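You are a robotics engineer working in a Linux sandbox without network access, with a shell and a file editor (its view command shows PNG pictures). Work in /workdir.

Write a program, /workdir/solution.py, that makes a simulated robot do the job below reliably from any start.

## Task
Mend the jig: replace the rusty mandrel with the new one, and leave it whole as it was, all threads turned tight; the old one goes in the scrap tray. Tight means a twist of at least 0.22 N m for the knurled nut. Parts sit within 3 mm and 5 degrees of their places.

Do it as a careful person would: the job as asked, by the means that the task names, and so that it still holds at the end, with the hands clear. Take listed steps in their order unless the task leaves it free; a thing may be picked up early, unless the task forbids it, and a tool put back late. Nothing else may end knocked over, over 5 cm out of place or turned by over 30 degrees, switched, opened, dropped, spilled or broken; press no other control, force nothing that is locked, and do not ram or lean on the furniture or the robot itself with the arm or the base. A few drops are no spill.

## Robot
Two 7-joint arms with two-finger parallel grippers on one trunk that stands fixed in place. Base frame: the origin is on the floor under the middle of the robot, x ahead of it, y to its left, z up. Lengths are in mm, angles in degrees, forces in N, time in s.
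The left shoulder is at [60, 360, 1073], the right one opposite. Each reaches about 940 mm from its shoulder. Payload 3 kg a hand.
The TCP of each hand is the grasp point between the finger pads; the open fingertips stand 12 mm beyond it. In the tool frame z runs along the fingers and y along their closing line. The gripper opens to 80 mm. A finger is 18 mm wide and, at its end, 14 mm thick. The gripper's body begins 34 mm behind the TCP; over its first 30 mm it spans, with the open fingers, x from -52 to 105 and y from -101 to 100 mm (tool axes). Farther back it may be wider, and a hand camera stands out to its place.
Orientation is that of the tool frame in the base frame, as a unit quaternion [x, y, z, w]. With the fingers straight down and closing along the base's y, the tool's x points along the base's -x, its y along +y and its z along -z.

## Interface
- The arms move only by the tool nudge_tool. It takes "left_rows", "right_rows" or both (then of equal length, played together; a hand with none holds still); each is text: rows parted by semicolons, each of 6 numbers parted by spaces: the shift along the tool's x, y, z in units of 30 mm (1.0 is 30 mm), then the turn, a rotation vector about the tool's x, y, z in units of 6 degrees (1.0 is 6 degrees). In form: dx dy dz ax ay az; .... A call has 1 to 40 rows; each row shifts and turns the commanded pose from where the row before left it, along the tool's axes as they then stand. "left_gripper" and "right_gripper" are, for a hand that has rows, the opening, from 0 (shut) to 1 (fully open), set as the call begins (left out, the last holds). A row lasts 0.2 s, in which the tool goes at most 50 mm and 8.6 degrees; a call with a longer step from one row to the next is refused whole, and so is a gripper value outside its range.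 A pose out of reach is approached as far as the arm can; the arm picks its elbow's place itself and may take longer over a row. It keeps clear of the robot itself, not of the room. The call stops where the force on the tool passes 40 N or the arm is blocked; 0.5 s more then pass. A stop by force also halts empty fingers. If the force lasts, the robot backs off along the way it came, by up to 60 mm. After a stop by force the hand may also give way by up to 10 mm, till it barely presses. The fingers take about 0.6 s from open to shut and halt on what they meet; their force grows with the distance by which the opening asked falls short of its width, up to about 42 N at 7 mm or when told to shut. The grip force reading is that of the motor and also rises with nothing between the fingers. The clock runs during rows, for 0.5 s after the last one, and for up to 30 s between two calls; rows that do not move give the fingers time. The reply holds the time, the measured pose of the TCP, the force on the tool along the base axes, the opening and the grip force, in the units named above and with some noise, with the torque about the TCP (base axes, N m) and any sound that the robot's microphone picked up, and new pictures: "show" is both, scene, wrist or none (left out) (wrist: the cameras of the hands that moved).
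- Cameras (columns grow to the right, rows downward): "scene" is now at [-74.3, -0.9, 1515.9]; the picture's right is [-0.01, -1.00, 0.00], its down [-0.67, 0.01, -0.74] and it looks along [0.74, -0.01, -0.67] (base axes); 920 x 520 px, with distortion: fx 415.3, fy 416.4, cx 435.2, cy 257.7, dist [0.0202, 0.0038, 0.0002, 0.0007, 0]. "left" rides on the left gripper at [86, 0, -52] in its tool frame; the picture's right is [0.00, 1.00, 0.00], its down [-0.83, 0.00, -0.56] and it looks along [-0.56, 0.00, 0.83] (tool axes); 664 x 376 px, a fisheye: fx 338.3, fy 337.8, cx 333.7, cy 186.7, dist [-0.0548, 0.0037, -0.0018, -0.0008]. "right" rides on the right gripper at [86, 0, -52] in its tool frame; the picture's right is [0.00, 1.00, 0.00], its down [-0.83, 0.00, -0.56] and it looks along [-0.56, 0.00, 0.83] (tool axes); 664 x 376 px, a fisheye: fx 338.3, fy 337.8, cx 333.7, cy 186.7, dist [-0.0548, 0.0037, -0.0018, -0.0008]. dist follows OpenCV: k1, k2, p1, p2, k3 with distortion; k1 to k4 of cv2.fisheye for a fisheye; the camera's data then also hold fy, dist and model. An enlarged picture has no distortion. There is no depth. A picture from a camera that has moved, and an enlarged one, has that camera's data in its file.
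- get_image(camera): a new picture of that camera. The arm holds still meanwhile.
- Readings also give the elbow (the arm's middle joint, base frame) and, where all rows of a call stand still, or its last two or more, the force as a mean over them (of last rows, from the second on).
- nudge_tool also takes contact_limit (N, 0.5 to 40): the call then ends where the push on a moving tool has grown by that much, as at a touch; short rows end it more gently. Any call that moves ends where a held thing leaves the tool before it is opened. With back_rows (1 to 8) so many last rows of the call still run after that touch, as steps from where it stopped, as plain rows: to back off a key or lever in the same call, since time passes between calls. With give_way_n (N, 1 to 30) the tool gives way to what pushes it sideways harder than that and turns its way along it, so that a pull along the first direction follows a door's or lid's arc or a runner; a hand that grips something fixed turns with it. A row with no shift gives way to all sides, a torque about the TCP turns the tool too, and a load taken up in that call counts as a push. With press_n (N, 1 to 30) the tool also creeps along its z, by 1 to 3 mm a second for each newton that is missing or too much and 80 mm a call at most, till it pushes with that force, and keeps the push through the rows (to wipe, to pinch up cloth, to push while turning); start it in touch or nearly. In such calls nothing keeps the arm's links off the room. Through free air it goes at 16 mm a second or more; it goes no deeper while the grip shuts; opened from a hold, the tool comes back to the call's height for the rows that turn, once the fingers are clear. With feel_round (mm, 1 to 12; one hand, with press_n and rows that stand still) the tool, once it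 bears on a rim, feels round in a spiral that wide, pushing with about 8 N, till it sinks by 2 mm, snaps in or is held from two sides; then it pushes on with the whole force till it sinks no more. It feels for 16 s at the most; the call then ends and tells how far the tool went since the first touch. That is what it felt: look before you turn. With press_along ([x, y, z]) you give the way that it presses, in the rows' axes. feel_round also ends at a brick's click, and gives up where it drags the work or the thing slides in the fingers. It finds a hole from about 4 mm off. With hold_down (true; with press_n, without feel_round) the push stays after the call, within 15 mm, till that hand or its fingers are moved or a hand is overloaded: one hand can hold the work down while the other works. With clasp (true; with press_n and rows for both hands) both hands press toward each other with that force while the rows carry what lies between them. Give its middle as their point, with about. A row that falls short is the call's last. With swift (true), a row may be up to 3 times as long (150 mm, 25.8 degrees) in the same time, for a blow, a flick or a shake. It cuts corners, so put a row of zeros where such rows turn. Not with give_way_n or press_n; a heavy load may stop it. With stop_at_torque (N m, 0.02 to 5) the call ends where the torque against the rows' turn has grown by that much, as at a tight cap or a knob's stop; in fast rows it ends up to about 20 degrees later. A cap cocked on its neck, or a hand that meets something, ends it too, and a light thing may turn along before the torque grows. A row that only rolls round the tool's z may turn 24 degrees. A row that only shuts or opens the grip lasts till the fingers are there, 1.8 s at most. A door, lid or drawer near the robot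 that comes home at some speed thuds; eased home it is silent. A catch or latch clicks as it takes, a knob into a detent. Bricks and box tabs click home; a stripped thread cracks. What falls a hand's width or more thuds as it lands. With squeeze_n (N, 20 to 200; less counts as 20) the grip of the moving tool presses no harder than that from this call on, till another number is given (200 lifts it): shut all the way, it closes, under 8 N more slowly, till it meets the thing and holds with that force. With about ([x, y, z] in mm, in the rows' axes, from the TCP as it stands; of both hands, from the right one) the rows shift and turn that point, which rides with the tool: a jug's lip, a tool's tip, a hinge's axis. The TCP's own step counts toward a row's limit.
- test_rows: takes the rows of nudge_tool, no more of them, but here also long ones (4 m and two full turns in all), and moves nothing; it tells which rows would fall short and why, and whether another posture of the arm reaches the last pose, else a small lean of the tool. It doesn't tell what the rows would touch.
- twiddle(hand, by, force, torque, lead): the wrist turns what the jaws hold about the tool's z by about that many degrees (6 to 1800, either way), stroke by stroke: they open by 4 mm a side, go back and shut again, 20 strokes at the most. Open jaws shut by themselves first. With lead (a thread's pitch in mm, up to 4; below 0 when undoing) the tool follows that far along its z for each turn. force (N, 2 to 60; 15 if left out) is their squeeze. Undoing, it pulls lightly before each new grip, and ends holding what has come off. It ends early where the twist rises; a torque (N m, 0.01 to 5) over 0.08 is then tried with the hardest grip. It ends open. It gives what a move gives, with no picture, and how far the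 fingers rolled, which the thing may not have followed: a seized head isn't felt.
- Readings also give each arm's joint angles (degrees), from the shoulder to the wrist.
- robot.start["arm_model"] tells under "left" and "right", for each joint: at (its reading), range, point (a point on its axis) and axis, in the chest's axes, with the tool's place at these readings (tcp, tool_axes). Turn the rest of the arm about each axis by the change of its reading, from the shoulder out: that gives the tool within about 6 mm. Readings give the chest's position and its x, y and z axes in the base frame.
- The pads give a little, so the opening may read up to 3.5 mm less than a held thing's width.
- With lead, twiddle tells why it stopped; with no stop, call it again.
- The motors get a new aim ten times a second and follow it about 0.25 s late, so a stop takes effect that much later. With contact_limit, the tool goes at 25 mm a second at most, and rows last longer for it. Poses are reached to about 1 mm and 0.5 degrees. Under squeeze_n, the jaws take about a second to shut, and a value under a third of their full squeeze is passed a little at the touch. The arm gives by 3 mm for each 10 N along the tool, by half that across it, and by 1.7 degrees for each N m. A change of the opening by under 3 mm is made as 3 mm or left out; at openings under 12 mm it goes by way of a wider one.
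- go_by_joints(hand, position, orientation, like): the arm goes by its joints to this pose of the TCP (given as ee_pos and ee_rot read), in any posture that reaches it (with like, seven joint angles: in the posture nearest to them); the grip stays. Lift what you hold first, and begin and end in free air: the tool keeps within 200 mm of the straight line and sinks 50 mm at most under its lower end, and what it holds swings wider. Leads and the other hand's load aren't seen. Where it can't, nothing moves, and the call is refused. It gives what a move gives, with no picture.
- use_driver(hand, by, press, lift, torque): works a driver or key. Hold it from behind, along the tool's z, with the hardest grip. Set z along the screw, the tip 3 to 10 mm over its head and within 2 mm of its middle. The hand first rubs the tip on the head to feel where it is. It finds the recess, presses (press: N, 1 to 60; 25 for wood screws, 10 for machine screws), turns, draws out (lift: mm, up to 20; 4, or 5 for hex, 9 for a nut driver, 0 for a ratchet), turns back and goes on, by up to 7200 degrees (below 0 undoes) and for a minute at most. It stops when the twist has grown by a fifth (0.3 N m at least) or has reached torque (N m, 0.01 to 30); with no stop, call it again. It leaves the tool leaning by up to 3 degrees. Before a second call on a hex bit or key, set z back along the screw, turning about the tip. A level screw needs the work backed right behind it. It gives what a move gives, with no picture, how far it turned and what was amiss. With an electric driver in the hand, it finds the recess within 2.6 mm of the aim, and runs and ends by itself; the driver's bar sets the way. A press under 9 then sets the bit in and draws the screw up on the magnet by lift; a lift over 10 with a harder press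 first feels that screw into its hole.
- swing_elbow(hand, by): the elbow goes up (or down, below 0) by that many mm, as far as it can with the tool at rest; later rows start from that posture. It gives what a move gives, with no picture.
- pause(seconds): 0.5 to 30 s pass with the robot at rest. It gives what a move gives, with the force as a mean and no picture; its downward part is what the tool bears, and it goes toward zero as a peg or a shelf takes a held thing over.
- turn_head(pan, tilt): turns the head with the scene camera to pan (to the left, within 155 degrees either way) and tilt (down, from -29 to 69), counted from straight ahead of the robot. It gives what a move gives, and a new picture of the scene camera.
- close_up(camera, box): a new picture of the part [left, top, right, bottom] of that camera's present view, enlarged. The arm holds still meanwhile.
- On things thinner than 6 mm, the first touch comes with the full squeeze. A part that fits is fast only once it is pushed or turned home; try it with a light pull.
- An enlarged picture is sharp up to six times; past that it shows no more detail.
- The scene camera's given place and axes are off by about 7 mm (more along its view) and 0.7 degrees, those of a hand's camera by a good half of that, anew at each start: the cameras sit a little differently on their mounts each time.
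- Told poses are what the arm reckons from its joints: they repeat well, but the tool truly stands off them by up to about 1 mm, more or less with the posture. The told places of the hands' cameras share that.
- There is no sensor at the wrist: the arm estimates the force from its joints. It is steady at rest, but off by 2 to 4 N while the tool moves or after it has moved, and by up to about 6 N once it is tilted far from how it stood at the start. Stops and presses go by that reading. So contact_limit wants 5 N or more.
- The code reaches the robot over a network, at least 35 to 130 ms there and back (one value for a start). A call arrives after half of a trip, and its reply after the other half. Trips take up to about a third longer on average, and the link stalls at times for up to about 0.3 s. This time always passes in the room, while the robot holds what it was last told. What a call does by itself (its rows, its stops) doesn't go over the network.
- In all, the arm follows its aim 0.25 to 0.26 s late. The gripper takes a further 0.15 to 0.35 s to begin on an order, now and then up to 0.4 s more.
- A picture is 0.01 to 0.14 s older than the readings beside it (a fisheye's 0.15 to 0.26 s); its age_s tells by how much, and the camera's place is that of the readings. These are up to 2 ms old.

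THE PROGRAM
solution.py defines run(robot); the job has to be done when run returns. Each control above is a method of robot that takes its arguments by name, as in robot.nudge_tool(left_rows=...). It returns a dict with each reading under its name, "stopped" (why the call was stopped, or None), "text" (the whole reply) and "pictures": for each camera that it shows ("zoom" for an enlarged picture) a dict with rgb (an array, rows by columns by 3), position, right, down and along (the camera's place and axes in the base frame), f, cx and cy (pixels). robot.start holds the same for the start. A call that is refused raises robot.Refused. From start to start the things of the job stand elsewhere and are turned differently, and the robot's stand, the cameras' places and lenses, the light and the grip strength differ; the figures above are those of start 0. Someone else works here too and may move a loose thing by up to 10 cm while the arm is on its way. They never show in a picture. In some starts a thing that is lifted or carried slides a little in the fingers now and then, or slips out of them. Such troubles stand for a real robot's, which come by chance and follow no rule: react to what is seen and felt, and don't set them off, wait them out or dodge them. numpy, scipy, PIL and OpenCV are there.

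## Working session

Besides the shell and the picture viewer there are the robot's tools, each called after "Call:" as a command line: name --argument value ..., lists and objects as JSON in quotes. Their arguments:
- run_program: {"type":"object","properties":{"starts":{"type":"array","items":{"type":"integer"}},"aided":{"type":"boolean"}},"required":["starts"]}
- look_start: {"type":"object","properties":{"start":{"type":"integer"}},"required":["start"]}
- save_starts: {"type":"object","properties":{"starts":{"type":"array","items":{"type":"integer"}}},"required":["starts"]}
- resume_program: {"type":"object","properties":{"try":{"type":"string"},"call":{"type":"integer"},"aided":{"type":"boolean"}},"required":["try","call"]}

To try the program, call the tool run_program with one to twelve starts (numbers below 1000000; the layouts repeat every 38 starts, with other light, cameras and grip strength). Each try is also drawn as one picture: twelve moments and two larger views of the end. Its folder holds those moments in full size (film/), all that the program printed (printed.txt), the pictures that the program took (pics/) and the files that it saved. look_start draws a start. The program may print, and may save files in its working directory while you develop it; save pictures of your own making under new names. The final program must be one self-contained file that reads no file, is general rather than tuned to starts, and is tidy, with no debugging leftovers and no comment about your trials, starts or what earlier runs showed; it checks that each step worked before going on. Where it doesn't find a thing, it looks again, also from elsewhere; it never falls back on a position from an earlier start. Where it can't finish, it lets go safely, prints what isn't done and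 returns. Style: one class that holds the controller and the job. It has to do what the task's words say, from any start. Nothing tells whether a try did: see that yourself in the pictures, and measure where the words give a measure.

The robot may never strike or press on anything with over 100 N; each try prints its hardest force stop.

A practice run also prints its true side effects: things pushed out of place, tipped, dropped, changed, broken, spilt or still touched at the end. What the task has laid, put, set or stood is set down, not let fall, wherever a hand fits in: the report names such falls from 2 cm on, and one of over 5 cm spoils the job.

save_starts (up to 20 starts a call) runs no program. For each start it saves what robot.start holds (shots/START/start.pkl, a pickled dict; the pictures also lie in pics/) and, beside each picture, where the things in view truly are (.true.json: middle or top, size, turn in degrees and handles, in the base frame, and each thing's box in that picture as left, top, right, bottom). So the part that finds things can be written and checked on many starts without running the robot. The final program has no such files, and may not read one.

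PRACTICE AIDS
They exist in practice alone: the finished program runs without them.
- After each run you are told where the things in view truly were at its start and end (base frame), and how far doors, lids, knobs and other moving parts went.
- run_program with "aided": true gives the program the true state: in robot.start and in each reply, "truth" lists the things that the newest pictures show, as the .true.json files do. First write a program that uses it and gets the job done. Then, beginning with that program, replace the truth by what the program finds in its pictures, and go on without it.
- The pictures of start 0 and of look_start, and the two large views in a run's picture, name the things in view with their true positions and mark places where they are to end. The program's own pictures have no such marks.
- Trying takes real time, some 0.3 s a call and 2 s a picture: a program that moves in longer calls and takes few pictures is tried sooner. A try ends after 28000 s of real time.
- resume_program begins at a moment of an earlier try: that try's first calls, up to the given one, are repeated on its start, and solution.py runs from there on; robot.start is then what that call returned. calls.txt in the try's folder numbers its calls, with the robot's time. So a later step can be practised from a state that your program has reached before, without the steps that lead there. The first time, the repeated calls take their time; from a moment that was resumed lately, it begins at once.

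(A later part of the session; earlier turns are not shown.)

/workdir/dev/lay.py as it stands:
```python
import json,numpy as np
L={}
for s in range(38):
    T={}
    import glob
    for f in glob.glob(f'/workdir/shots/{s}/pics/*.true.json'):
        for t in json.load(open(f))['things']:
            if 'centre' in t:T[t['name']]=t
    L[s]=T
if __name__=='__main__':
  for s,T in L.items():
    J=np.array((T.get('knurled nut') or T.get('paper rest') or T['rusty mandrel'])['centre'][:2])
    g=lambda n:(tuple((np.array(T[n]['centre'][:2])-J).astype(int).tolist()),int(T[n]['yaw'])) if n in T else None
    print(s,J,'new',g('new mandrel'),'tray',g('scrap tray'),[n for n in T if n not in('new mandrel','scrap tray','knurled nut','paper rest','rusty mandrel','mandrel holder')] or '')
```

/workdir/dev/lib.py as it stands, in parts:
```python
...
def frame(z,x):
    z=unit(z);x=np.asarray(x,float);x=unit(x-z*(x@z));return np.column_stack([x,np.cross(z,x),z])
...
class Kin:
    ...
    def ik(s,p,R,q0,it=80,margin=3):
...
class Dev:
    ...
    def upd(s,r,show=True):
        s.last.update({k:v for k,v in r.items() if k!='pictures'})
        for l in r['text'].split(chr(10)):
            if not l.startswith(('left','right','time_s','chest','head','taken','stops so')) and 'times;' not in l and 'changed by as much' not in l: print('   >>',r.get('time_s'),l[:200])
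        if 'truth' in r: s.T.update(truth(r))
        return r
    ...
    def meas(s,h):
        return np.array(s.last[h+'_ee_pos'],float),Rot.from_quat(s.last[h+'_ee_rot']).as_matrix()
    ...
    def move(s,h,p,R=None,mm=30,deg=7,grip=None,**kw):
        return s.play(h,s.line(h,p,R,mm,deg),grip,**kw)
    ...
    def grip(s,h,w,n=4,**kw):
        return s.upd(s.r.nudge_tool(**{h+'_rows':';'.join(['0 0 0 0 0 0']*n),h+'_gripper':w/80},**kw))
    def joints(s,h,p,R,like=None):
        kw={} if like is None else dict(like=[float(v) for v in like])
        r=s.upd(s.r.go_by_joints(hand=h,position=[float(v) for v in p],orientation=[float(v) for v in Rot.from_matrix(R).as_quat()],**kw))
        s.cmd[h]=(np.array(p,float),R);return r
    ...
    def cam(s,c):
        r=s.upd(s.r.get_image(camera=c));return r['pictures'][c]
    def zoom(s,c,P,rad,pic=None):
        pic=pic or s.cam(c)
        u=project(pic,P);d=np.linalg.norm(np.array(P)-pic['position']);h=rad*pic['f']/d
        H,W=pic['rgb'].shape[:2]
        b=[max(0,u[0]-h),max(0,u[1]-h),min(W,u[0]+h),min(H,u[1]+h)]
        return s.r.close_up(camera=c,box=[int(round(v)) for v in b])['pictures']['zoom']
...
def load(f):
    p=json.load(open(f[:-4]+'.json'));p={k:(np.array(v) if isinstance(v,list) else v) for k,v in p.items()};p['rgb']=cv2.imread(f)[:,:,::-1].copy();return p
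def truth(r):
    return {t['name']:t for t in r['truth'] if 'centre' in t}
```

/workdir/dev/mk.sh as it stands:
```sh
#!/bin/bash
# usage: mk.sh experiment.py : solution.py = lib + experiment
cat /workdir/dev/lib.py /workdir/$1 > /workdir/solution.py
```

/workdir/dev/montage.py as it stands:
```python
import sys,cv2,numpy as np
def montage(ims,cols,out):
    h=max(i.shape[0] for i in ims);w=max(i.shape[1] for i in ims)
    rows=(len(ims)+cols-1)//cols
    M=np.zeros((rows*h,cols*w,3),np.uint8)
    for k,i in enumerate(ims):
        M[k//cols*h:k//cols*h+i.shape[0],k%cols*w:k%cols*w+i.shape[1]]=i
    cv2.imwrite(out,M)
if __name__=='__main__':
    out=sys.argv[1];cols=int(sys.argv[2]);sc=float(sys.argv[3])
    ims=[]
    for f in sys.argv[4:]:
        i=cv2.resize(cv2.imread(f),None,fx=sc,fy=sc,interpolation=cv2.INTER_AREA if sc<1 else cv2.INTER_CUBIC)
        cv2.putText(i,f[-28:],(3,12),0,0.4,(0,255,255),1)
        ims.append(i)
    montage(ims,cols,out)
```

```bash
mkdir -p /workdir/src; cd /workdir; cat > src/a_geometry.py <<'E'
import itertools
from collections import namedtuple

import cv2
import numpy as np
from scipy.spatial import ConvexHull
from scipy.spatial.transform import Rotation

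# Lengths are in mm and angles in degrees; a pose is a 4 x 4 matrix in the base frame.
X, Y, Z = np.eye(3)


def unit(vector):
    return np.asarray(vector, float) / np.linalg.norm(vector)


def turn(vector):
    """The rotation matrix of a rotation vector."""
    return cv2.Rodrigues(np.radians(np.asarray(vector, float)))[0]


def turn_vector(rotation):
    return Rotation.from_matrix(rotation).as_rotvec(degrees=True)


def pose(position=(0, 0, 0), rotation=np.eye(3)):
    result = np.eye(4)
    result[:3, :3], result[:3, 3] = rotation, position
    return result


def apply(place, points):
    return np.asarray(points, float) @ place[:3, :3].T + place[:3, 3]


def shifted(place, shift, by=(0, 0, 0)):
    """The pose, shifted and turned about its own origin, both along the base axes."""
    return pose(place[:3, 3] + shift, turn(by) @ place[:3, :3])


def heading(azimuth):
    return turn(azimuth * Z) @ X


def azimuth_of(vector):
    return np.degrees(np.arctan2(vector[1], vector[0]))


def angle(a, b):
    return np.degrees(np.arccos(np.clip(unit(a) @ unit(b), -1, 1)))


def pointing(azimuth, dip):
    """Tool axes with the fingers dipped along a heading and the camera on top or ahead."""
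    return turn(azimuth * Z) @ turn(dip * Y) @ np.column_stack([Z, -Y, X])


def line(start, end, mm, degrees=8.0):
    """Poses that lead evenly from one pose to another, without the first."""
    shift, by = end[:3, 3] - start[:3, 3], turn_vector(end[:3, :3] @ start[:3, :3].T)
    count = int(np.ceil(max(np.linalg.norm(shift) / mm, np.linalg.norm(by) / degrees, 1)))
    return [shifted(start, shift * k / count, by * k / count) for k in range(1, count + 1)]


# A shape is a list of convex pieces. A hue weighs log RGB so that the piece stands out;
# steel has none, and any edge counts for it.
Piece = namedtuple("Piece", "points planes hue")
GREEN, RED, BLACK = (-1.6, 1.6, 0), (1, -1, 0), (-0.4, -0.4, -0.4)
WOOD, BRASS, RUST, STEEL = (1.2, 0, -1.2), (0.4, 0.4, -0.8), (1.6, -1.6, 0), (0, 0, 0)


def piece(points, hue):
    return Piece(points, np.unique(ConvexHull(points).equations.round(5), axis=0), hue)


def lathe(hue, *profile, y=0.0):
    """A round piece about z, from pairs of height and radius."""
    ring = np.array([heading(a) for a in range(0, 360, 12)])
    return piece(np.vstack([ring * radius + (0, y, z) for z, radius in profile]), hue)


def block(hue, x, y, z, corner=0.0, bevel=0.0):
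    """A box between the given limits, with round upright corners and round top edges."""
    points = []
    for quarter, (i, j) in enumerate([(1, 1), (0, 1), (0, 0), (1, 0)]):
        centre = np.array([x[i] - corner * (2 * i - 1), y[j] - corner * (2 * j - 1), 0])
        for a in (0, 30, 60, 90):
            out = heading(90 * quarter + a)
            points.append(centre + corner * out + z[0] * Z)
            for b in np.radians([0, 45, 90]):
                points.append(centre + (corner - bevel + bevel * np.cos(b)) * out
                              + (z[1] - bevel + bevel * np.sin(b)) * Z)
    return piece(np.unique(np.round(points, 4), axis=0), hue)


def placed(shape, place):
    """The pieces of a shape, moved to a pose."""
    back = np.linalg.inv(place)
    return [Piece(apply(place, p.points), p.planes @ back, p.hue) for p in shape]


def mandrel(hue):
    return [lathe(hue, (-66, 5), (-48, 5)), lathe(hue, (-48, 9), (-44, 9)),
            lathe(hue, *zip(np.linspace(-44, 66, 6), np.linspace(6, 1.75, 6)))]


SHAPES = {
    "jig": [block(GREEN, (-40, 40), (-75, 75), (0, 16), 3, 3),
            lathe(GREEN, (16, 13), (30, 13)), lathe(STEEL, (30, 12), (42, 12)),
            *[lathe(STEEL, (16, 6), (56, 6), y=y) for y in (-50, 50)],
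            *[lathe(STEEL, (56, 3.2), (71, 3.2), (72, 2.2), y=y) for y in (-50, 50)]],
    "rest": [block(BLACK, (-20, 20), (-64, 64), (-6, 6))],
    "nut": [lathe(BRASS, (-8, 17.2), (8, 17.2))],
    "old": mandrel(RUST),
    "new": mandrel(STEEL),
    "holder": [block(WOOD, (-60, 60), (-35, 35), (0, 30))],
    "tray": [block(RED, (-95, 95), (-50, 50), (0, 30), 8, 0)],
}
E
cat > src/b_vision.py <<'E'


def axes_of(picture):
    return np.column_stack([picture["right"], picture["down"], picture["along"]])


def project(view, points):
    """Pixels and depths of points in an enlarged picture."""
    local = (np.asarray(points, float) - view.eye[:3, 3]) @ view.eye[:3, :3]
    return view.focal * local[..., :2] / local[..., 2:] + view.centre, local[..., 2]


View = namedtuple("View", "image eye focal centre")
Match = namedtuple("Match", "place weights spread quality")


def hidden(eye, points, pieces):
    """Which points lie in or behind one of the pieces."""
    result = np.zeros(len(points), bool)
    for blocker in pieces:
        start = blocker.planes[:, :3] @ eye + blocker.planes[:, 3] + 0.15
        rate = (points - eye) @ blocker.planes[:, :3].T
        cross = -start / np.where(np.abs(rate) < 1e-9, 1e-9, rate)
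        enter = np.where(rate < 0, cross, 0).max(axis=1)
        result |= enter < np.minimum(np.where(rate >= 0, cross, 1).min(axis=1), 1)
    return result


def outline(view, pieces, blockers, count=260):
    """Visible points on the outlines of the pieces, with outward normals and hues."""
    height, width = view.image.shape[:2]
    points, normals, hues = [np.zeros((0, 3))], [np.zeros((0, 2))], [np.zeros((0, 3))]
    for part in pieces:
        corners = part.points[(part.points - view.eye[:3, 3]) @ view.eye[:3, 2] > 15]
        if len(corners) < 4:
            continue
        pixels = project(view, corners)[0]
        order = cv2.convexHull(pixels.astype(np.float32), returnPoints=False).ravel()
        after = np.roll(order, -1)
        sides = pixels[after] - pixels[order]
        lengths = np.linalg.norm(sides, axis=1) + 1e-9
        ends = np.cumsum(lengths)
        marks = np.arange(0.5, ends[-1], 1.5)
        side = np.searchsorted(ends, marks)
        share = ((ends[side] - marks) / lengths[side])[:, None]
        points.append(share * corners[order[side]] + (1 - share) * corners[after[side]])
        normals.append(sides[side, ::-1] * (1, -1) / lengths[side, None])
        hues.append(np.tile(part.hue, (len(side), 1)))
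    points, normals, hues = np.vstack(points), np.vstack(normals), np.vstack(hues)
    pixels = project(view, points)[0]
    keep = np.flatnonzero(((pixels > 5) & (pixels < (width - 6, height - 6))).all(axis=1))
    keep = keep[::max(1, len(keep) // count)]
    keep = keep[~hidden(view.eye[:3, 3], points[keep], [*pieces, *blockers])]
    return points[keep], normals[keep], hues[keep]


def sample(image, pixels):
    pixels = pixels.astype(np.float32)
    return cv2.remap(image, pixels[..., 0], pixels[..., 1], cv2.INTER_LINEAR,
                     borderMode=cv2.BORDER_REPLICATE)


def contrast(image, pixels, normals, hues, gap):
    """How well the step across each pixel suits an outline of that hue."""
    step = sample(image, pixels - gap * normals) - sample(image, pixels + gap * normals)
    return np.where(hues.any(axis=-1), (step * hues).sum(axis=-1), np.abs(step).max(axis=-1))


def motion(view, points, origin):
    """How the points' pixels move with a shift and a turn about the origin: n x 2 x 6."""
    pixels = project(view, points)[0]
    moves = [*np.eye(3), *[np.radians(np.cross(axis, points - origin)) for axis in np.eye(3)]]
    return np.stack([project(view, points + 0.01 * move)[0] - pixels for move in moves], -1) / 0.01


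def match(view, shape, guess, doubt, blockers=()):
    """Fits a shape's outline to a picture.

    The columns of doubt are the ways in which the guess may be off (a shift and a turn, one
    standard deviation each). The result tells how much of each was needed, what doubt remains
    about these weights, and the share of the outline that lies on an edge.
    """
    count = doubt.shape[1]
    weights, random = np.zeros(count), np.random.default_rng(0)
    failed = Match(guess, weights, np.eye(count), 0.0)

    def state():
        offset = doubt @ weights
        place = shifted(guess, offset[:3], offset[3:])
        points, normals, hues = outline(view, placed(shape, place), blockers)
        return place, points, normals, hues, motion(view, points, place[:3, 3]) @ doubt

    for reach in (1.5, 0.6, 0.25, 0.1):
        place, points, normals, hues, slope = state()
        if len(points) < 25:
            return failed
        tries = random.normal(0, reach, (1200, count))
        tries[0] = 0
        moves = np.einsum("nij,tj->tni", slope, tries)
        blur = float(np.clip(moves.std() / 9, 0.8, 6))
        steps = contrast(cv2.GaussianBlur(view.image, (0, 0), blur),
                         project(view, points)[0] + moves, normals, hues, 1.2 * blur)
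        scores = np.tanh(steps / 0.25).mean(axis=1) - 0.002 * ((weights + tries) ** 2).sum(axis=1)
        weights = weights + tries[scores.argmax()]

    image = cv2.GaussianBlur(view.image, (0, 0), 0.8)
    for reach in (7, 5, 3, 3):
        place, points, normals, hues, slope = state()
        if len(points) < 25:
            return failed
        pixels, depths = project(view, points)
        offsets = np.arange(-reach - 1, reach + 1.1, 0.25)
        steps = contrast(image, pixels + offsets[:, None, None] * normals, normals, hues, 1.2)
        best = (steps * np.exp(-0.5 * (offsets[:, None] / (1.5 * reach)) ** 2)).argmax(axis=0)
        misses, strengths = offsets[best], steps[best, np.arange(len(best))]
        noise = np.hypot(0.35, 0.2 * view.focal / depths)
        clear = strengths > np.where(hues.any(axis=1), 0.1, 0.04)
        rows = np.einsum("ni,nij->nj", normals, slope)
        change = np.zeros(count)
        for _ in range(4):
            errors = (misses - rows @ change) / noise
            trust = clear * np.tanh(strengths / 0.2) / (1 + (errors / 1.5) ** 2) / noise ** 2
            trust *= min(1, 50 / len(points))
            spread = np.linalg.inv(rows.T @ (trust[:, None] * rows) + np.eye(count))
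            change = spread @ (rows.T @ (trust * misses) - weights)
        weights = weights + change
    return Match(state()[0], weights, spread, float(np.mean(clear & (np.abs(errors) < 2.5))))
E
cat > dev/vt.py <<'E'
import sys,glob,json,time;sys.path.insert(0,'/workdir/dev')
exec(open('/workdir/src/a_geometry.py').read()+open('/workdir/src/b_vision.py').read())
from lib import load
from lay import L
from montage import montage
np.set_printoptions(precision=2,suppress=True,linewidth=170)
def view_of(f):
    p=load(f)
    return View(np.log(p['rgb'].astype(np.float32)+15),pose(p['position'],Rotation.from_matrix(axes_of(p)).as_matrix()),p['f'],np.array([p['cx'],p['cy']]))
def cam_doubt(v,place,t=4,r=0.4):
    C=v.eye[:3,:3];arm=place[:3,3]-v.eye[:3,3]
    A=np.zeros((6,6));A[:3,:3]=-C*t;A[:3,3:]=-np.radians(np.cross(C.T,arm).T)*r;A[3:,3:]=-C*r
    return A
def draw(v,items,blockers=()):
    im=np.clip(np.exp(v.image)-15,0,255).astype(np.uint8)[:,:,::-1].copy()
    for shape,place in items:
        pts,n,h=outline(v,placed(shape,place),blockers)
        for u in project(v,pts)[0]: cv2.circle(im,tuple(int(round(x*16)) for x in u),14,(255,0,255),-1,cv2.LINE_AA,4)
    return im
def at(shape,off): return placed(shape,pose(off))
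WHOLE=SHAPES['jig']+at(SHAPES['nut'],(0,0,44))+at(SHAPES['old'],(0,0,90))
def jigpos(s): return np.r_[(L[s].get('knurled nut') or L[s]['paper rest'])['centre'][:2],720]
E
cat > dev/v1.py <<'E'
exec(open('/workdir/dev/vt.py').read())
ims=[]
R=at(SHAPES['rest'],(0,0,62))
for f,s,sh in [('runs/018_start2/pics/005_zoom.png',2,WHOLE+R),('runs/016_start22/pics/028_zoom.png',22,WHOLE),('runs/016_start22/pics/032_zoom.png',22,WHOLE),('runs/005_start0/pics/022_zoom.png',0,WHOLE)]:
    v=view_of(f);g=pose(jigpos(s));t0=time.time()
    m=match(v,sh,g,cam_doubt(v,g));print(f,m.weights,m.quality,round(time.time()-t0,2));ims.append(draw(v,[(sh,m.place)]))
montage([cv2.resize(i,None,fx=1.25,fy=1.25) for i in ims],2,'dev/m.png')
E
python dev/v1.py
```

```text
runs/018_start2/pics/005_zoom.png [-0.63 -0.25  0.49  1.17  1.11  1.7 ] 0.5093167701863354 0.1
runs/016_start22/pics/028_zoom.png [ 1.31  0.27  2.21  0.48 -0.51 -0.17] 0.582089552238806 0.11
runs/016_start22/pics/032_zoom.png [ 1.13  0.47  3.1  -0.41  0.6  -0.58] 0.6104651162790697 0.11
runs/005_start0/pics/022_zoom.png [1.02 0.43 2.51 0.29 0.45 0.5 ] 0.5340314136125655 0.11
```

View /workdir/dev/m.png

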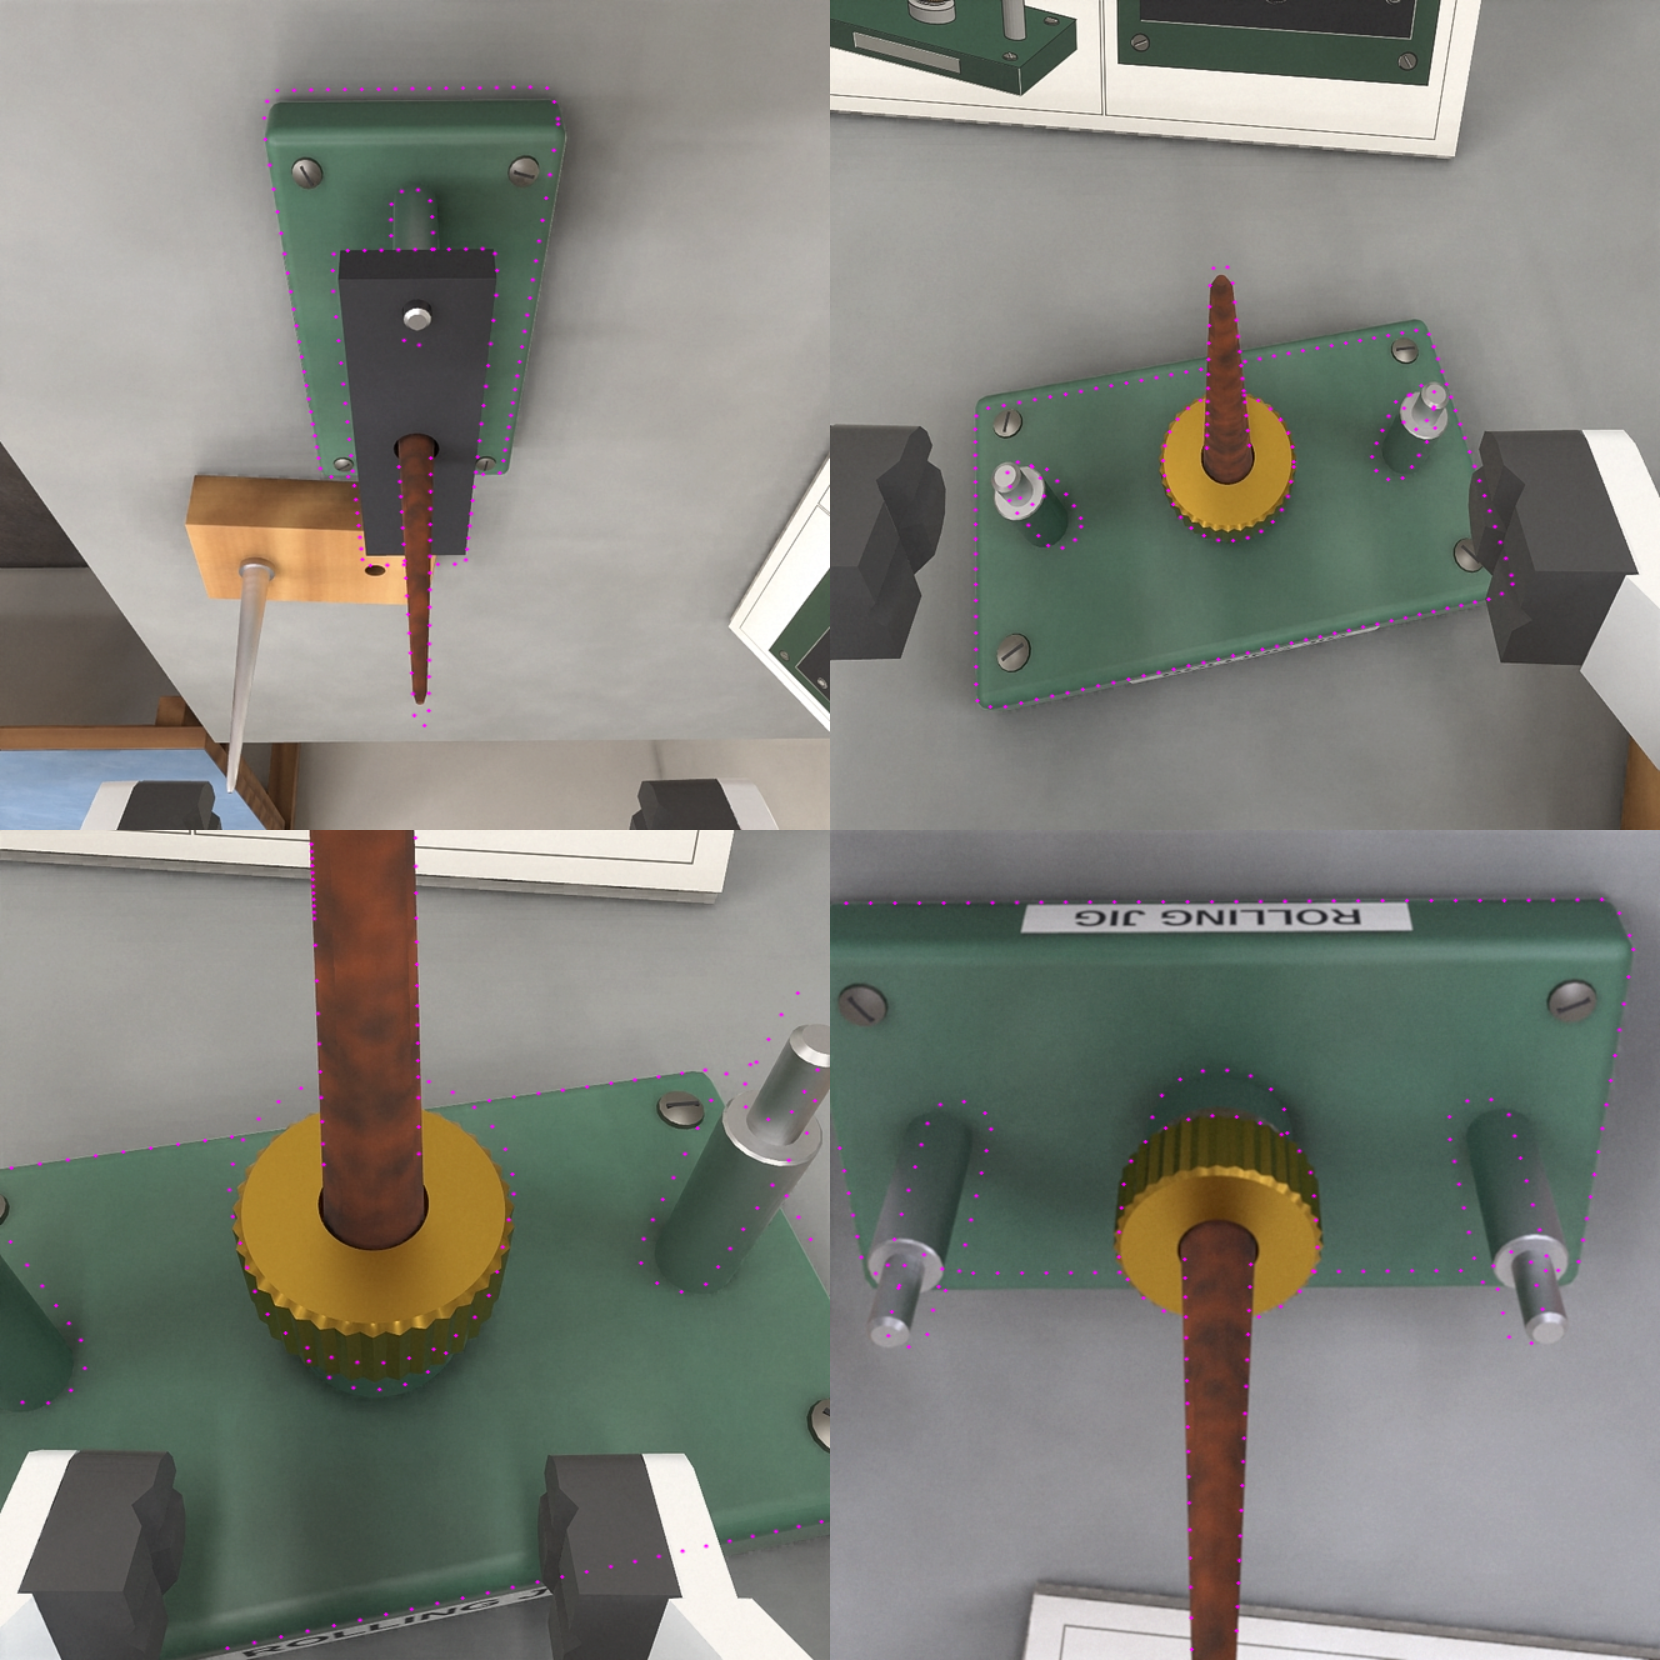

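```bash
cd /workdir; cat > dev/k4.py <<'E'
import sys;sys.path.insert(0,'dev')
from lib import *
st=pickle.load(open('shots/0/start.pkl','rb'))
K=Kin(st,'right')
def marg(q): return np.minimum(q-K.rng[:,0],K.rng[:,1]-q).min()
for J in ((735,-30),(785,-80)):
  q0,ok=K.ik(np.array([*J,820.]),side(-10,20),[30,50,0,90,-133,40,-25]);print(J,q0.round(),ok)
  for S in ((-110,100),(-110,0),(-110,-100)):
    for az in (-120,-90,-60,-30,0,30,60,90):
        q=q0;m=99;good=True
        p0=np.array([*J,845.]);p1=np.array([J[0]+S[0],J[1]+S[1],805.]);p2=np.r_[p1[:2],736]
        path=[(p0+(p1-p0)*k/4,side(-10,20)) for k in range(1,5)]+[(p1+(p2-p1)*k/10,side(-10+(az+10)*k/10,20+9*k)) for k in range(1,11)]
        for p,R in path:
            q,ok=K.ik(p,R,q,margin=1);m=min(m,marg(q));good&=ok
        print('  ',S,az,good,round(m),q.round().astype(int))
E
python dev/k4.py; tail -3 runs/017_start22/calls.txt
```

```text
(735, -30) [  32.   49.   -1.   94. -119.   46.  -34.] True
   (-110, 100) -120 True 38 [ 12  58  24  96 -35  15  -5]
   (-110, 100) -90 True 35 [  2  64  37  91 -31  27 -44]
   (-110, 100) -60 True 31 [  1  68  42  83 -28  43 -78]
   (-110, 100) -30 True 27 [   5   72   43   70  -28   60 -107]
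   (-110, 100) 0 True 23 [  13   76   41   57  -30   74 -135]
   (-110, 100) 30 True 20 [  20   79   38   47  -35   83 -163]
   (-110, 100) 60 True 22 [  22   77   35   50  -42   83 -187]
   (-110, 100) 90 True 1 [  20   72   36   62  -52   75 -208]
   (-110, 0) -120 True 40 [  5  51  22 110 -25   7 -19]
   (-110, 0) -90 True 43 [ -6  56  34 105 -23  21 -56]
   (-110, 0) -60 True 39 [ -8  60  38  97 -22  37 -87]
   (-110, 0) -30 True 37 [  -5   62   38   88  -23   53 -114]
   (-110, 0) 0 True 35 [   1   64   36   79  -27   65 -140]
   (-110, 0) 30 True 34 [   6   65   34   75  -33   71 -164]
   (-110, 0) 60 True 23 [   8   63   33   78  -42   71 -186]
   (-110, 0) 90 False 1 [ 58  96 -93  40 -93 -32 -80]
   (-110, -100) -120 True 33 [ -6  46  23 119 -16   4 -36]
   (-110, -100) -90 True 33 [-15  50  33 114 -15  19 -70]
   (-110, -100) -60 True 33 [-16  53  35 106 -15  35 -98]
   (-110, -100) -30 True 33 [ -12   55   34   98  -18   49 -123]
   (-110, -100) 0 True 33 [  -7   56   32   92  -24   59 -147]
   (-110, -100) 30 False 1 [  43   88  -88   35 -100  -32  -24]
   (-110, -100) 60 False 1 [  47   91  -91   35 -104  -32  -51]
   (-110, -100) 90 False 1 [  48   89  -74   35 -123  -32  -75]
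(785, -80) [  27.   52.   -2.   88. -123.   40.  -33.] True
   (-110, 100) -120 True 37 [  6  60  26  92 -31  18 -15]
   (-110, 100) -90 True 34 [ -2  65  37  86 -27  31 -53]
   (-110, 100) -60 True 29 [ -2  70  41  76 -26  48 -85]
   (-110, 100) -30 True 24 [   4   75   41   62  -26   65 -114]
   (-110, 100) 0 True 19 [  13   80   38   44  -29   81 -143]
   (-110, 100) 30 False 14 [  28   85   14   27  -14   89 -176]
   (-110, 100) 60 True 15 [  21   80   34   41  -42   85 -194]
   (-110, 100) 90 False 1 [ 57  97 -95  38 -92 -32 -77]
   (-110, 0) -120 True 38 [ -2  54  24 104 -21  12 -29]
   (-110, 0) -90 True 38 [-10  58  34  98 -19  26 -64]
   (-110, 0) -60 True 37 [-10  62  37  89 -19  43 -94]
   (-110, 0) -30 True 34 [  -6   65   36   79  -21   59 -121]
   (-110, 0) 0 True 31 [   0   68   34   70  -26   70 -146]
   (-110, 0) 30 True 31 [   5   68   32   67  -33   75 -171]
   (-110, 0) 60 False 1 [ 48  96 -92  38 -92 -32 -56]
   (-110, 0) 90 False 1 [ 53  97 -95  43 -91 -32 -86]
   (-110, -100) -120 True 25 [-12  50  25 112 -12  10 -45]
   (-110, -100) -90 True 25 [-18  53  32 106 -12  25 -77]
   (-110, -100) -60 True 25 [ -17   56   33   97  -13   42 -105]
   (-110, -100) -30 True 25 [ -13   59   32   88  -17   56 -129]
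   (-110, -100) 0 True 25 [  -8   60   30   82  -24   65 -153]
   (-110, -100) 30 False 1 [ 39  92 -84  40 -93 -32 -39]
   (-110, -100) 60 False 1 [ 43  94 -90  41 -93 -32 -66]
   (-110, -100) 90 False 1 [  43   96  -97   35 -100  -32  -83]
73 91.5 s nudge_tool
74 92.8 s nudge_tool
75 92.9 s get_image
```

```bash
cd /workdir; cat > dev/e16.py <<'E'
def run(robot):
    d=Dev(robot);J=np.array([785,-80,764.]);h='left'
    st0=None
    def show(tag,n,h='right'):
        L=dict(d.last);d.cam(h);t=truth(d.last).get(n) or {'centre':0,'yaw':0,'tilt':0}
        print(tag,L['time_s'],d.meas(h)[0],t['centre'],t['yaw'],t['tilt'],'w',L[h+'_grip_width'],np.round(L[h+'_joint angles']).astype(int),(L['stopped'] or '')[30:90])
    p,R=d.meas(h);d.move(h,[p[0],p[1],895],mm=15);d.move(h,p*[1,1,0]+[-70,30,895]);d.move(h,[690,330,800]);d.move(h,[690,330,768]);show('aside','knurled nut',h)
    h='right'
    def view(az,dip,up,dist,aim,rad=100):
        Q=side(az,dip,up);c=np.array(aim)-Q@np.array([-.56,0,.83])*dist-Q@[86,0,-52]
        if up: d.joints(h,c,Q,like=[30,50,0,90,-130,40,-25])
        else: d.move(h,c,Q,mm=45)
        d.grip(h,80,2);d.zoom(h,aim,rad)
    C=J+[0,0,10]
    d.zoom('scene',C,110)
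    view(20,90,False,330,C);view(50,80,False,300,C);view(-30,80,False,300,C)
    d.move(h,[600,-200,1000],side(20,70,False),mm=45)
    view(-10,20,True,300,C);view(-40,15,True,300,C)
    Q=side(-10,20);f=side(-10,0)[:,2];H=np.array([785,-80,818.])-Q[:,2]*3
    d.move(h,H-f*45+[0,0,100],Q);d.move(h,H-f*45,grip=30);d.zoom(h,J,60);d.move(h,H,mm=10,contact_limit=10);d.grip(h,0,1);show('old','rusty mandrel')
    d.move(h,H+[0,0,26],mm=6);d.move(h,[680,10,844]);d.move(h,[680,60,815]);show('side','rusty mandrel')
    d.move(h,[680,60,745],side(-90,110),deg=6);show('flat','rusty mandrel');d.zoom('scene',[680,60,730],100)
    d.move(h,[680,60,728],mm=2,contact_limit=6);show('down','rusty mandrel');d.grip(h,30,1);d.move(h,[680,90,830]);show('left','rusty mandrel');d.zoom(h,[680,70,725],85)
    d.move(h,[680,0,960],side(-60,95))
    M=np.array([661,-192,798.]);az=-9;Q=side(az,20);f=side(az,0)[:,2];H2=M+[0,0,8]-Q[:,2]*3
    d.joints(h,H2-f*40+[0,0,130],Q,like=[30,50,0,90,-130,40,-25]);d.zoom(h,J,90)
    d.move(h,H2-f*40);d.zoom(h,M-[0,0,20],60);d.move(h,H2,mm=10,contact_limit=10);d.grip(h,0,1);d.move(h,H2+[0,0,36],mm=6);show('new','new mandrel');d.zoom(h,M+[0,0,55],25)
    Q=side(-10,20);d.move(h,H+[-60,-20,24],Q);d.move(h,H+[0,0,22],mm=15);show('over','new mandrel');d.zoom(h,J+[0,0,30],60)
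E
dev/mk.sh dev/e16.py
```

```text
(no output)
```

Call:
resume_program --try "017_start22" --call 75 --aided true

```text
start 22: the program crashed; ended at 118 s after 25 calls; force stops 0; side effects: rol nut is still touched; picture: runs/019_start22/film.png
truly, at the start (base frame, mm): new mandrel middle [661.0, -192.0, 798.0], turned -122.0 degrees; paper rest middle [785.0, -80.0, 782.0], turned -90.0 degrees; knurled nut middle [785.0, -80.0, 764.0], turned -90.0 degrees; rusty mandrel middle [785.0, -80.0, 810.0], turned -90.0 degrees; scrap tray top [758.0, 209.0, 724.0], turned -77.0 degrees; scrap tray middle [758.0, 209.0, 735.0], turned -77.0 degrees; mandrel holder middle [687.0, -208.0, 735.0], turned -122.0 degrees; top plate middle [680.0, 530.0, 732.0], turned -90.0 degrees; catch tray middle [795.0, 485.0, 731.0], turned -90.0 degrees
truly, at the end (base frame, mm): new mandrel middle [661.0, -192.0, 798.0], turned -122.0 degrees; paper rest middle [610.0, -21.0, 726.0], turned -90.0 degrees; knurled nut middle [705.0, 127.0, 815.0], turned 16.0 degrees; rusty mandrel middle [785.0, -80.0, 810.0], turned -90.0 degrees; scrap tray top [758.0, 209.0, 724.0], turned -77.0 degrees; scrap tray middle [758.0, 209.0, 735.0], turned -77.0 degrees; mandrel holder middle [687.0, -208.0, 735.0], turned -122.0 degrees; leaflet middle [1046.0, -17.0, 853.0], turned -106.0 degrees; catch tray middle [795.0, 485.0, 731.0], turned -90.0 degrees; top plate middle [680.0, 530.0, 732.0], turned -90.0 degrees
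aside 100.5 [701.7 126.3 818.4] [705.0, 126.0, 816.0] 16.0 0 w 35.0 [  39   40  -17  112 -164   39    3] 
Traceback (most recent call last):
  File "solution.py", line 124, in run
    view(-10,20,True,300,C);view(-40,15,True,300,C)
                            ~~~~^^^^^^^^^^^^^^^^^^^
  File "solution.py", line 117, in view
    if up: d.joints(h,c,Q,like=[30,50,0,90,-130,40,-25])
           ~~~~~~~~^^^^^^^^^^^^^^^^^^^^^^^^^^^^^^^^^^^^^
  File "solution.py", line 80, in joints
    r=s.upd(s.r.go_by_joints(hand=h,position=[float(v) for v in p],orientation=[float(v) for v in Rot.from_matrix(R).as_quat()],**kw))
            ~~~~~~~~~~~~~~~~^^^^^^^^^^^^^^^^^^^^^^^^^^^^^^^^^^^^^^^^^^^^^^^^^^^^^^^^^^^^^^^^^^^^^^^^^^^^^^^^^^^^^^^^^^^^^^^^^^^^^^^^^
Refused: it found no way there; nothing moved
```

```bash
cd /workdir; python - <<'E'
s=open('dev/e16.py').read()
a=s.index("    p,R=d.meas(h);d.move(h,[p[0]");b=s.index("    h='right'\n")
s=s[:a]+"    d.move(h,[690,330,810],side(22,20));d.move(h,[690,330,768]);show('aside','knurled nut',h)\n"+s[b:]
a=s.index("    d.zoom('scene',C,110)");b=s.index("    Q=side(-10,20);f=")
s=s[:a]+s[b:]
open('dev/e16.py','w').write(s)
E
dev/mk.sh dev/e16.py; tail -2 runs/019_start22/calls.txt
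```

```text
98 118.3 s get_image
99 118.4 s close_up
```

Call:
resume_program --try "019_start22" --call 99 --aided true

```text
start 22: the program ran to its end; ended at 159 s after 43 calls; force stops 0; side effects: rol mandrel is still touched; rol nut is still touched; picture: runs/020_start22/film.png
truly, at the start (base frame, mm): new mandrel middle [661.0, -192.0, 798.0], turned -122.0 degrees; paper rest middle [785.0, -80.0, 782.0], turned -90.0 degrees; knurled nut middle [785.0, -80.0, 764.0], turned -90.0 degrees; rusty mandrel middle [785.0, -80.0, 810.0], turned -90.0 degrees; scrap tray top [758.0, 209.0, 724.0], turned -77.0 degrees; scrap tray middle [758.0, 209.0, 735.0], turned -77.0 degrees; mandrel holder middle [687.0, -208.0, 735.0], turned -122.0 degrees; top plate middle [680.0, 530.0, 732.0], turned -90.0 degrees; catch tray middle [795.0, 485.0, 731.0], turned -90.0 degrees
truly, at the end (base frame, mm): new mandrel middle [785.0, -80.0, 832.0], turned -123.0 degrees; paper rest middle [610.0, -21.0, 726.0], turned -90.0 degrees; knurled nut middle [694.0, 331.0, 767.0], turned 48.0 degrees; rusty mandrel middle [681.0, 68.0, 726.0], turned 179.0 degrees; scrap tray top [758.0, 209.0, 724.0], turned -77.0 degrees; scrap tray middle [758.0, 209.0, 735.0], turned -77.0 degrees; catch tray middle [795.0, 485.0, 731.0], turned -90.0 degrees; mandrel holder middle [687.0, -208.0, 735.0], turned -122.0 degrees; top plate middle [680.0, 530.0, 732.0], turned -90.0 degrees; leaflet middle [1046.0, -17.0, 853.0], turned -106.0 degrees; hand wheel middle [787.0, 610.0, 747.0], turned 112.0 degrees; thumb nut middle [713.0, 637.0, 728.0], turned -90.0 degrees; thumb nut middle [655.0, 637.0, 728.0], turned -90.0 degrees; steel roller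 middle [850.0, 602.0, 743.0], turned 5.0 degrees; roller rest middle [845.0, 610.0, 732.0], turned -90.0 degrees; brass roller middle [907.0, 610.0, 745.0], turned 0.0 degrees
aside 122.1 [691.2 329.3 769.8] [694.0, 331.0, 767.0] 48.0 0 w 35.0 [  34   46  -24  117 -139   44    0] 
old 128.8 [783.2 -80.1 819.7] [785.0, -81.0, 810.0] -90.0 0 w 8.0 [  33   52  -10   88 -120   37  -30] 
side 133.1 [680.5  59.4 815. ] [683.0, 59.0, 805.0] -90.0 0 w 8.0 [  45   51   -4   92 -107   50  -37] 
flat 137.7 [681.1  59.3 745.1] [681.0, 69.0, 743.0] 180.0 90 w 8.0 [  2  68  38  79 -28  34 -50] 
down 140.3 [681.6  59.7 734.4] [682.0, 70.0, 733.0] -180.0 90 w 8.0 [  3  70  37  78 -28  34 -51]  the force on the tool changed by as much as was asked; the 
left 143.0 [679.1  90.1 830. ] [681.0, 68.0, 726.0] 179.0 94 w 30.0 [  4  61  40  79 -26  41 -48] 
new 155.7 [ 658.1 -191.5  842.9] [661.0, -192.0, 834.0] -122.0 1 w 8.5 [  36   30  -14  125 -140   46  -11] 
over 158.9 [781.7 -79.2 840.5] [785.0, -80.0, 832.0] -123.0 1 w 8.5 [  33   50  -10   90 -120   36  -32]
```

```bash
cd /workdir; cat > dev/e17.py <<'E'
def run(robot):
    d=Dev(robot);h='right';Q=side(-10,20);H=np.array([785,-80,818.])-Q[:,2]*3
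    for off in ([1,0,0],[2.5,0,0],[0,-2.5,0],[-2,2,0],[0,0,0]):
        d.cmd[h]=d.meas(h);d.move(h,H+[0,0,20],Q,mm=8);d.move(h,H+[0,0,20]+off,Q);t0=d.last['time_s']
        r=d.upd(robot.nudge_tool(right_rows='0 0 0 0 0 0;0 0 0 0 0 0',press_n=8,feel_round=4,press_along=[float(v) for v in Q.T@[0,0,-1]]))
        d.cam(h);t=d.T['new mandrel'];print(off,round(r['time_s']-t0,1),d.meas(h)[0]-H,t['centre'],t['tilt'],r['right_contact_force'])
    d.grip(h,30,1);d.cmd[h]=d.meas(h);d.move(h,H-side(-10,0)[:,2]*45);d.zoom(h,[785,-80,780],60);t=d.T['new mandrel'];print(t['centre'],t['tilt'])
    d.move(h,H+[-60,-40,130]);d.zoom('scene',[785,-80,790],90)
E
dev/mk.sh dev/e17.py; tail -1 runs/020_start22/calls.txt; ls runs/019_start22/pics/*zoom.png runs/020_start22/pics/*zoom.png; python dev/montage.py dev/m.png 4 0.62 $(ls runs/019_start22/pics/*zoom.png | tail -4) $(ls runs/020_start22/pics/*zoom.png | tail -7)
```

```text
142 159.2 s close_up
runs/019_start22/pics/101_zoom.png
runs/019_start22/pics/105_zoom.png
runs/019_start22/pics/110_zoom.png
runs/019_start22/pics/114_zoom.png
runs/019_start22/pics/120_zoom.png
runs/020_start22/pics/123_zoom.png
runs/020_start22/pics/131_zoom.png
runs/020_start22/pics/144_zoom.png
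runs/020_start22/pics/151_zoom.png
runs/020_start22/pics/156_zoom.png
runs/020_start22/pics/159_zoom.png
runs/020_start22/pics/166_zoom.png
runs/020_start22/pics/171_zoom.png
```

Call:
resume_program --try "020_start22" --call 142 --aided true

```text
start 22: the program ran to its end; ended at 261 s after 27 calls; force stops 0; side effects: rol nut is still touched; picture: runs/021_start22/film.png
truly, at the start (base frame, mm): new mandrel middle [661.0, -192.0, 798.0], turned -122.0 degrees; paper rest middle [785.0, -80.0, 782.0], turned -90.0 degrees; knurled nut middle [785.0, -80.0, 764.0], turned -90.0 degrees; rusty mandrel middle [785.0, -80.0, 810.0], turned -90.0 degrees; scrap tray top [758.0, 209.0, 724.0], turned -77.0 degrees; scrap tray middle [758.0, 209.0, 735.0], turned -77.0 degrees; mandrel holder middle [687.0, -208.0, 735.0], turned -122.0 degrees; top plate middle [680.0, 530.0, 732.0], turned -90.0 degrees; catch tray middle [795.0, 485.0, 731.0], turned -90.0 degrees
truly, at the end (base frame, mm): new mandrel middle [855.0, -109.0, 738.0], turned -3.0 degrees; paper rest middle [610.0, -21.0, 726.0], turned -90.0 degrees; knurled nut middle [694.0, 331.0, 766.0], turned 48.0 degrees; rusty mandrel middle [681.0, 68.0, 726.0], turned 179.0 degrees; scrap tray top [758.0, 209.0, 724.0], turned -77.0 degrees; scrap tray middle [758.0, 209.0, 735.0], turned -77.0 degrees; catch tray middle [795.0, 485.0, 731.0], turned -90.0 degrees; top plate middle [680.0, 530.0, 732.0], turned -90.0 degrees; mandrel holder middle [687.0, -208.0, 735.0], turned -122.0 degrees; roller rest middle [845.0, 610.0, 732.0], turned -90.0 degrees; brass roller middle [907.0, 610.0, 745.0], turned 0.0 degrees; leaflet middle [1046.0, -17.0, 853.0], turned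 -106.0 degrees
   >> 179.2 the right tool went since the first touch: [0.7, 0.4, -0.7]
[1, 0, 0] 18.4 [ 2.58  0.01 -0.63] [788.0, -80.0, 810.0] 3 [-4.7, -1.9, 7.4]
   >> 199.5 the right tool went since the first touch: [-2.4, -2.6, -1.2]
[2.5, 0, 0] 18.2 [ 0.28 -3.59 -1.53] [786.0, -84.0, 810.0] 4 [5.0, 7.9, 6.9]
   >> 218.6 the right tool went since the first touch: [0.0, 0.7, -1.1]
[0, -2.5, 0] 17.0 [-0.92 -6.79 15.27] [785.0, -88.0, 828.0] 4 [-1.2, -3.3, 7.6]
   >> 237.7 the right tool went since the first touch: [0.1, 1.0, -1.4]
[-2, 2, 0] 17.2 [-2.12  3.91 13.67] [784.0, -76.0, 828.0] 4 [-1.4, -2.9, 6.8]
   >> 256.7 the right tool went since the first touch: [-1.8, -1.0, -0.9]
[0, 0, 0] 17.2 [-1.82 -0.29 12.37] [784.0, -81.0, 828.0] 4 [0.7, -4.0, 9.0]
[855.0, -109.0, 738.0] 104
```

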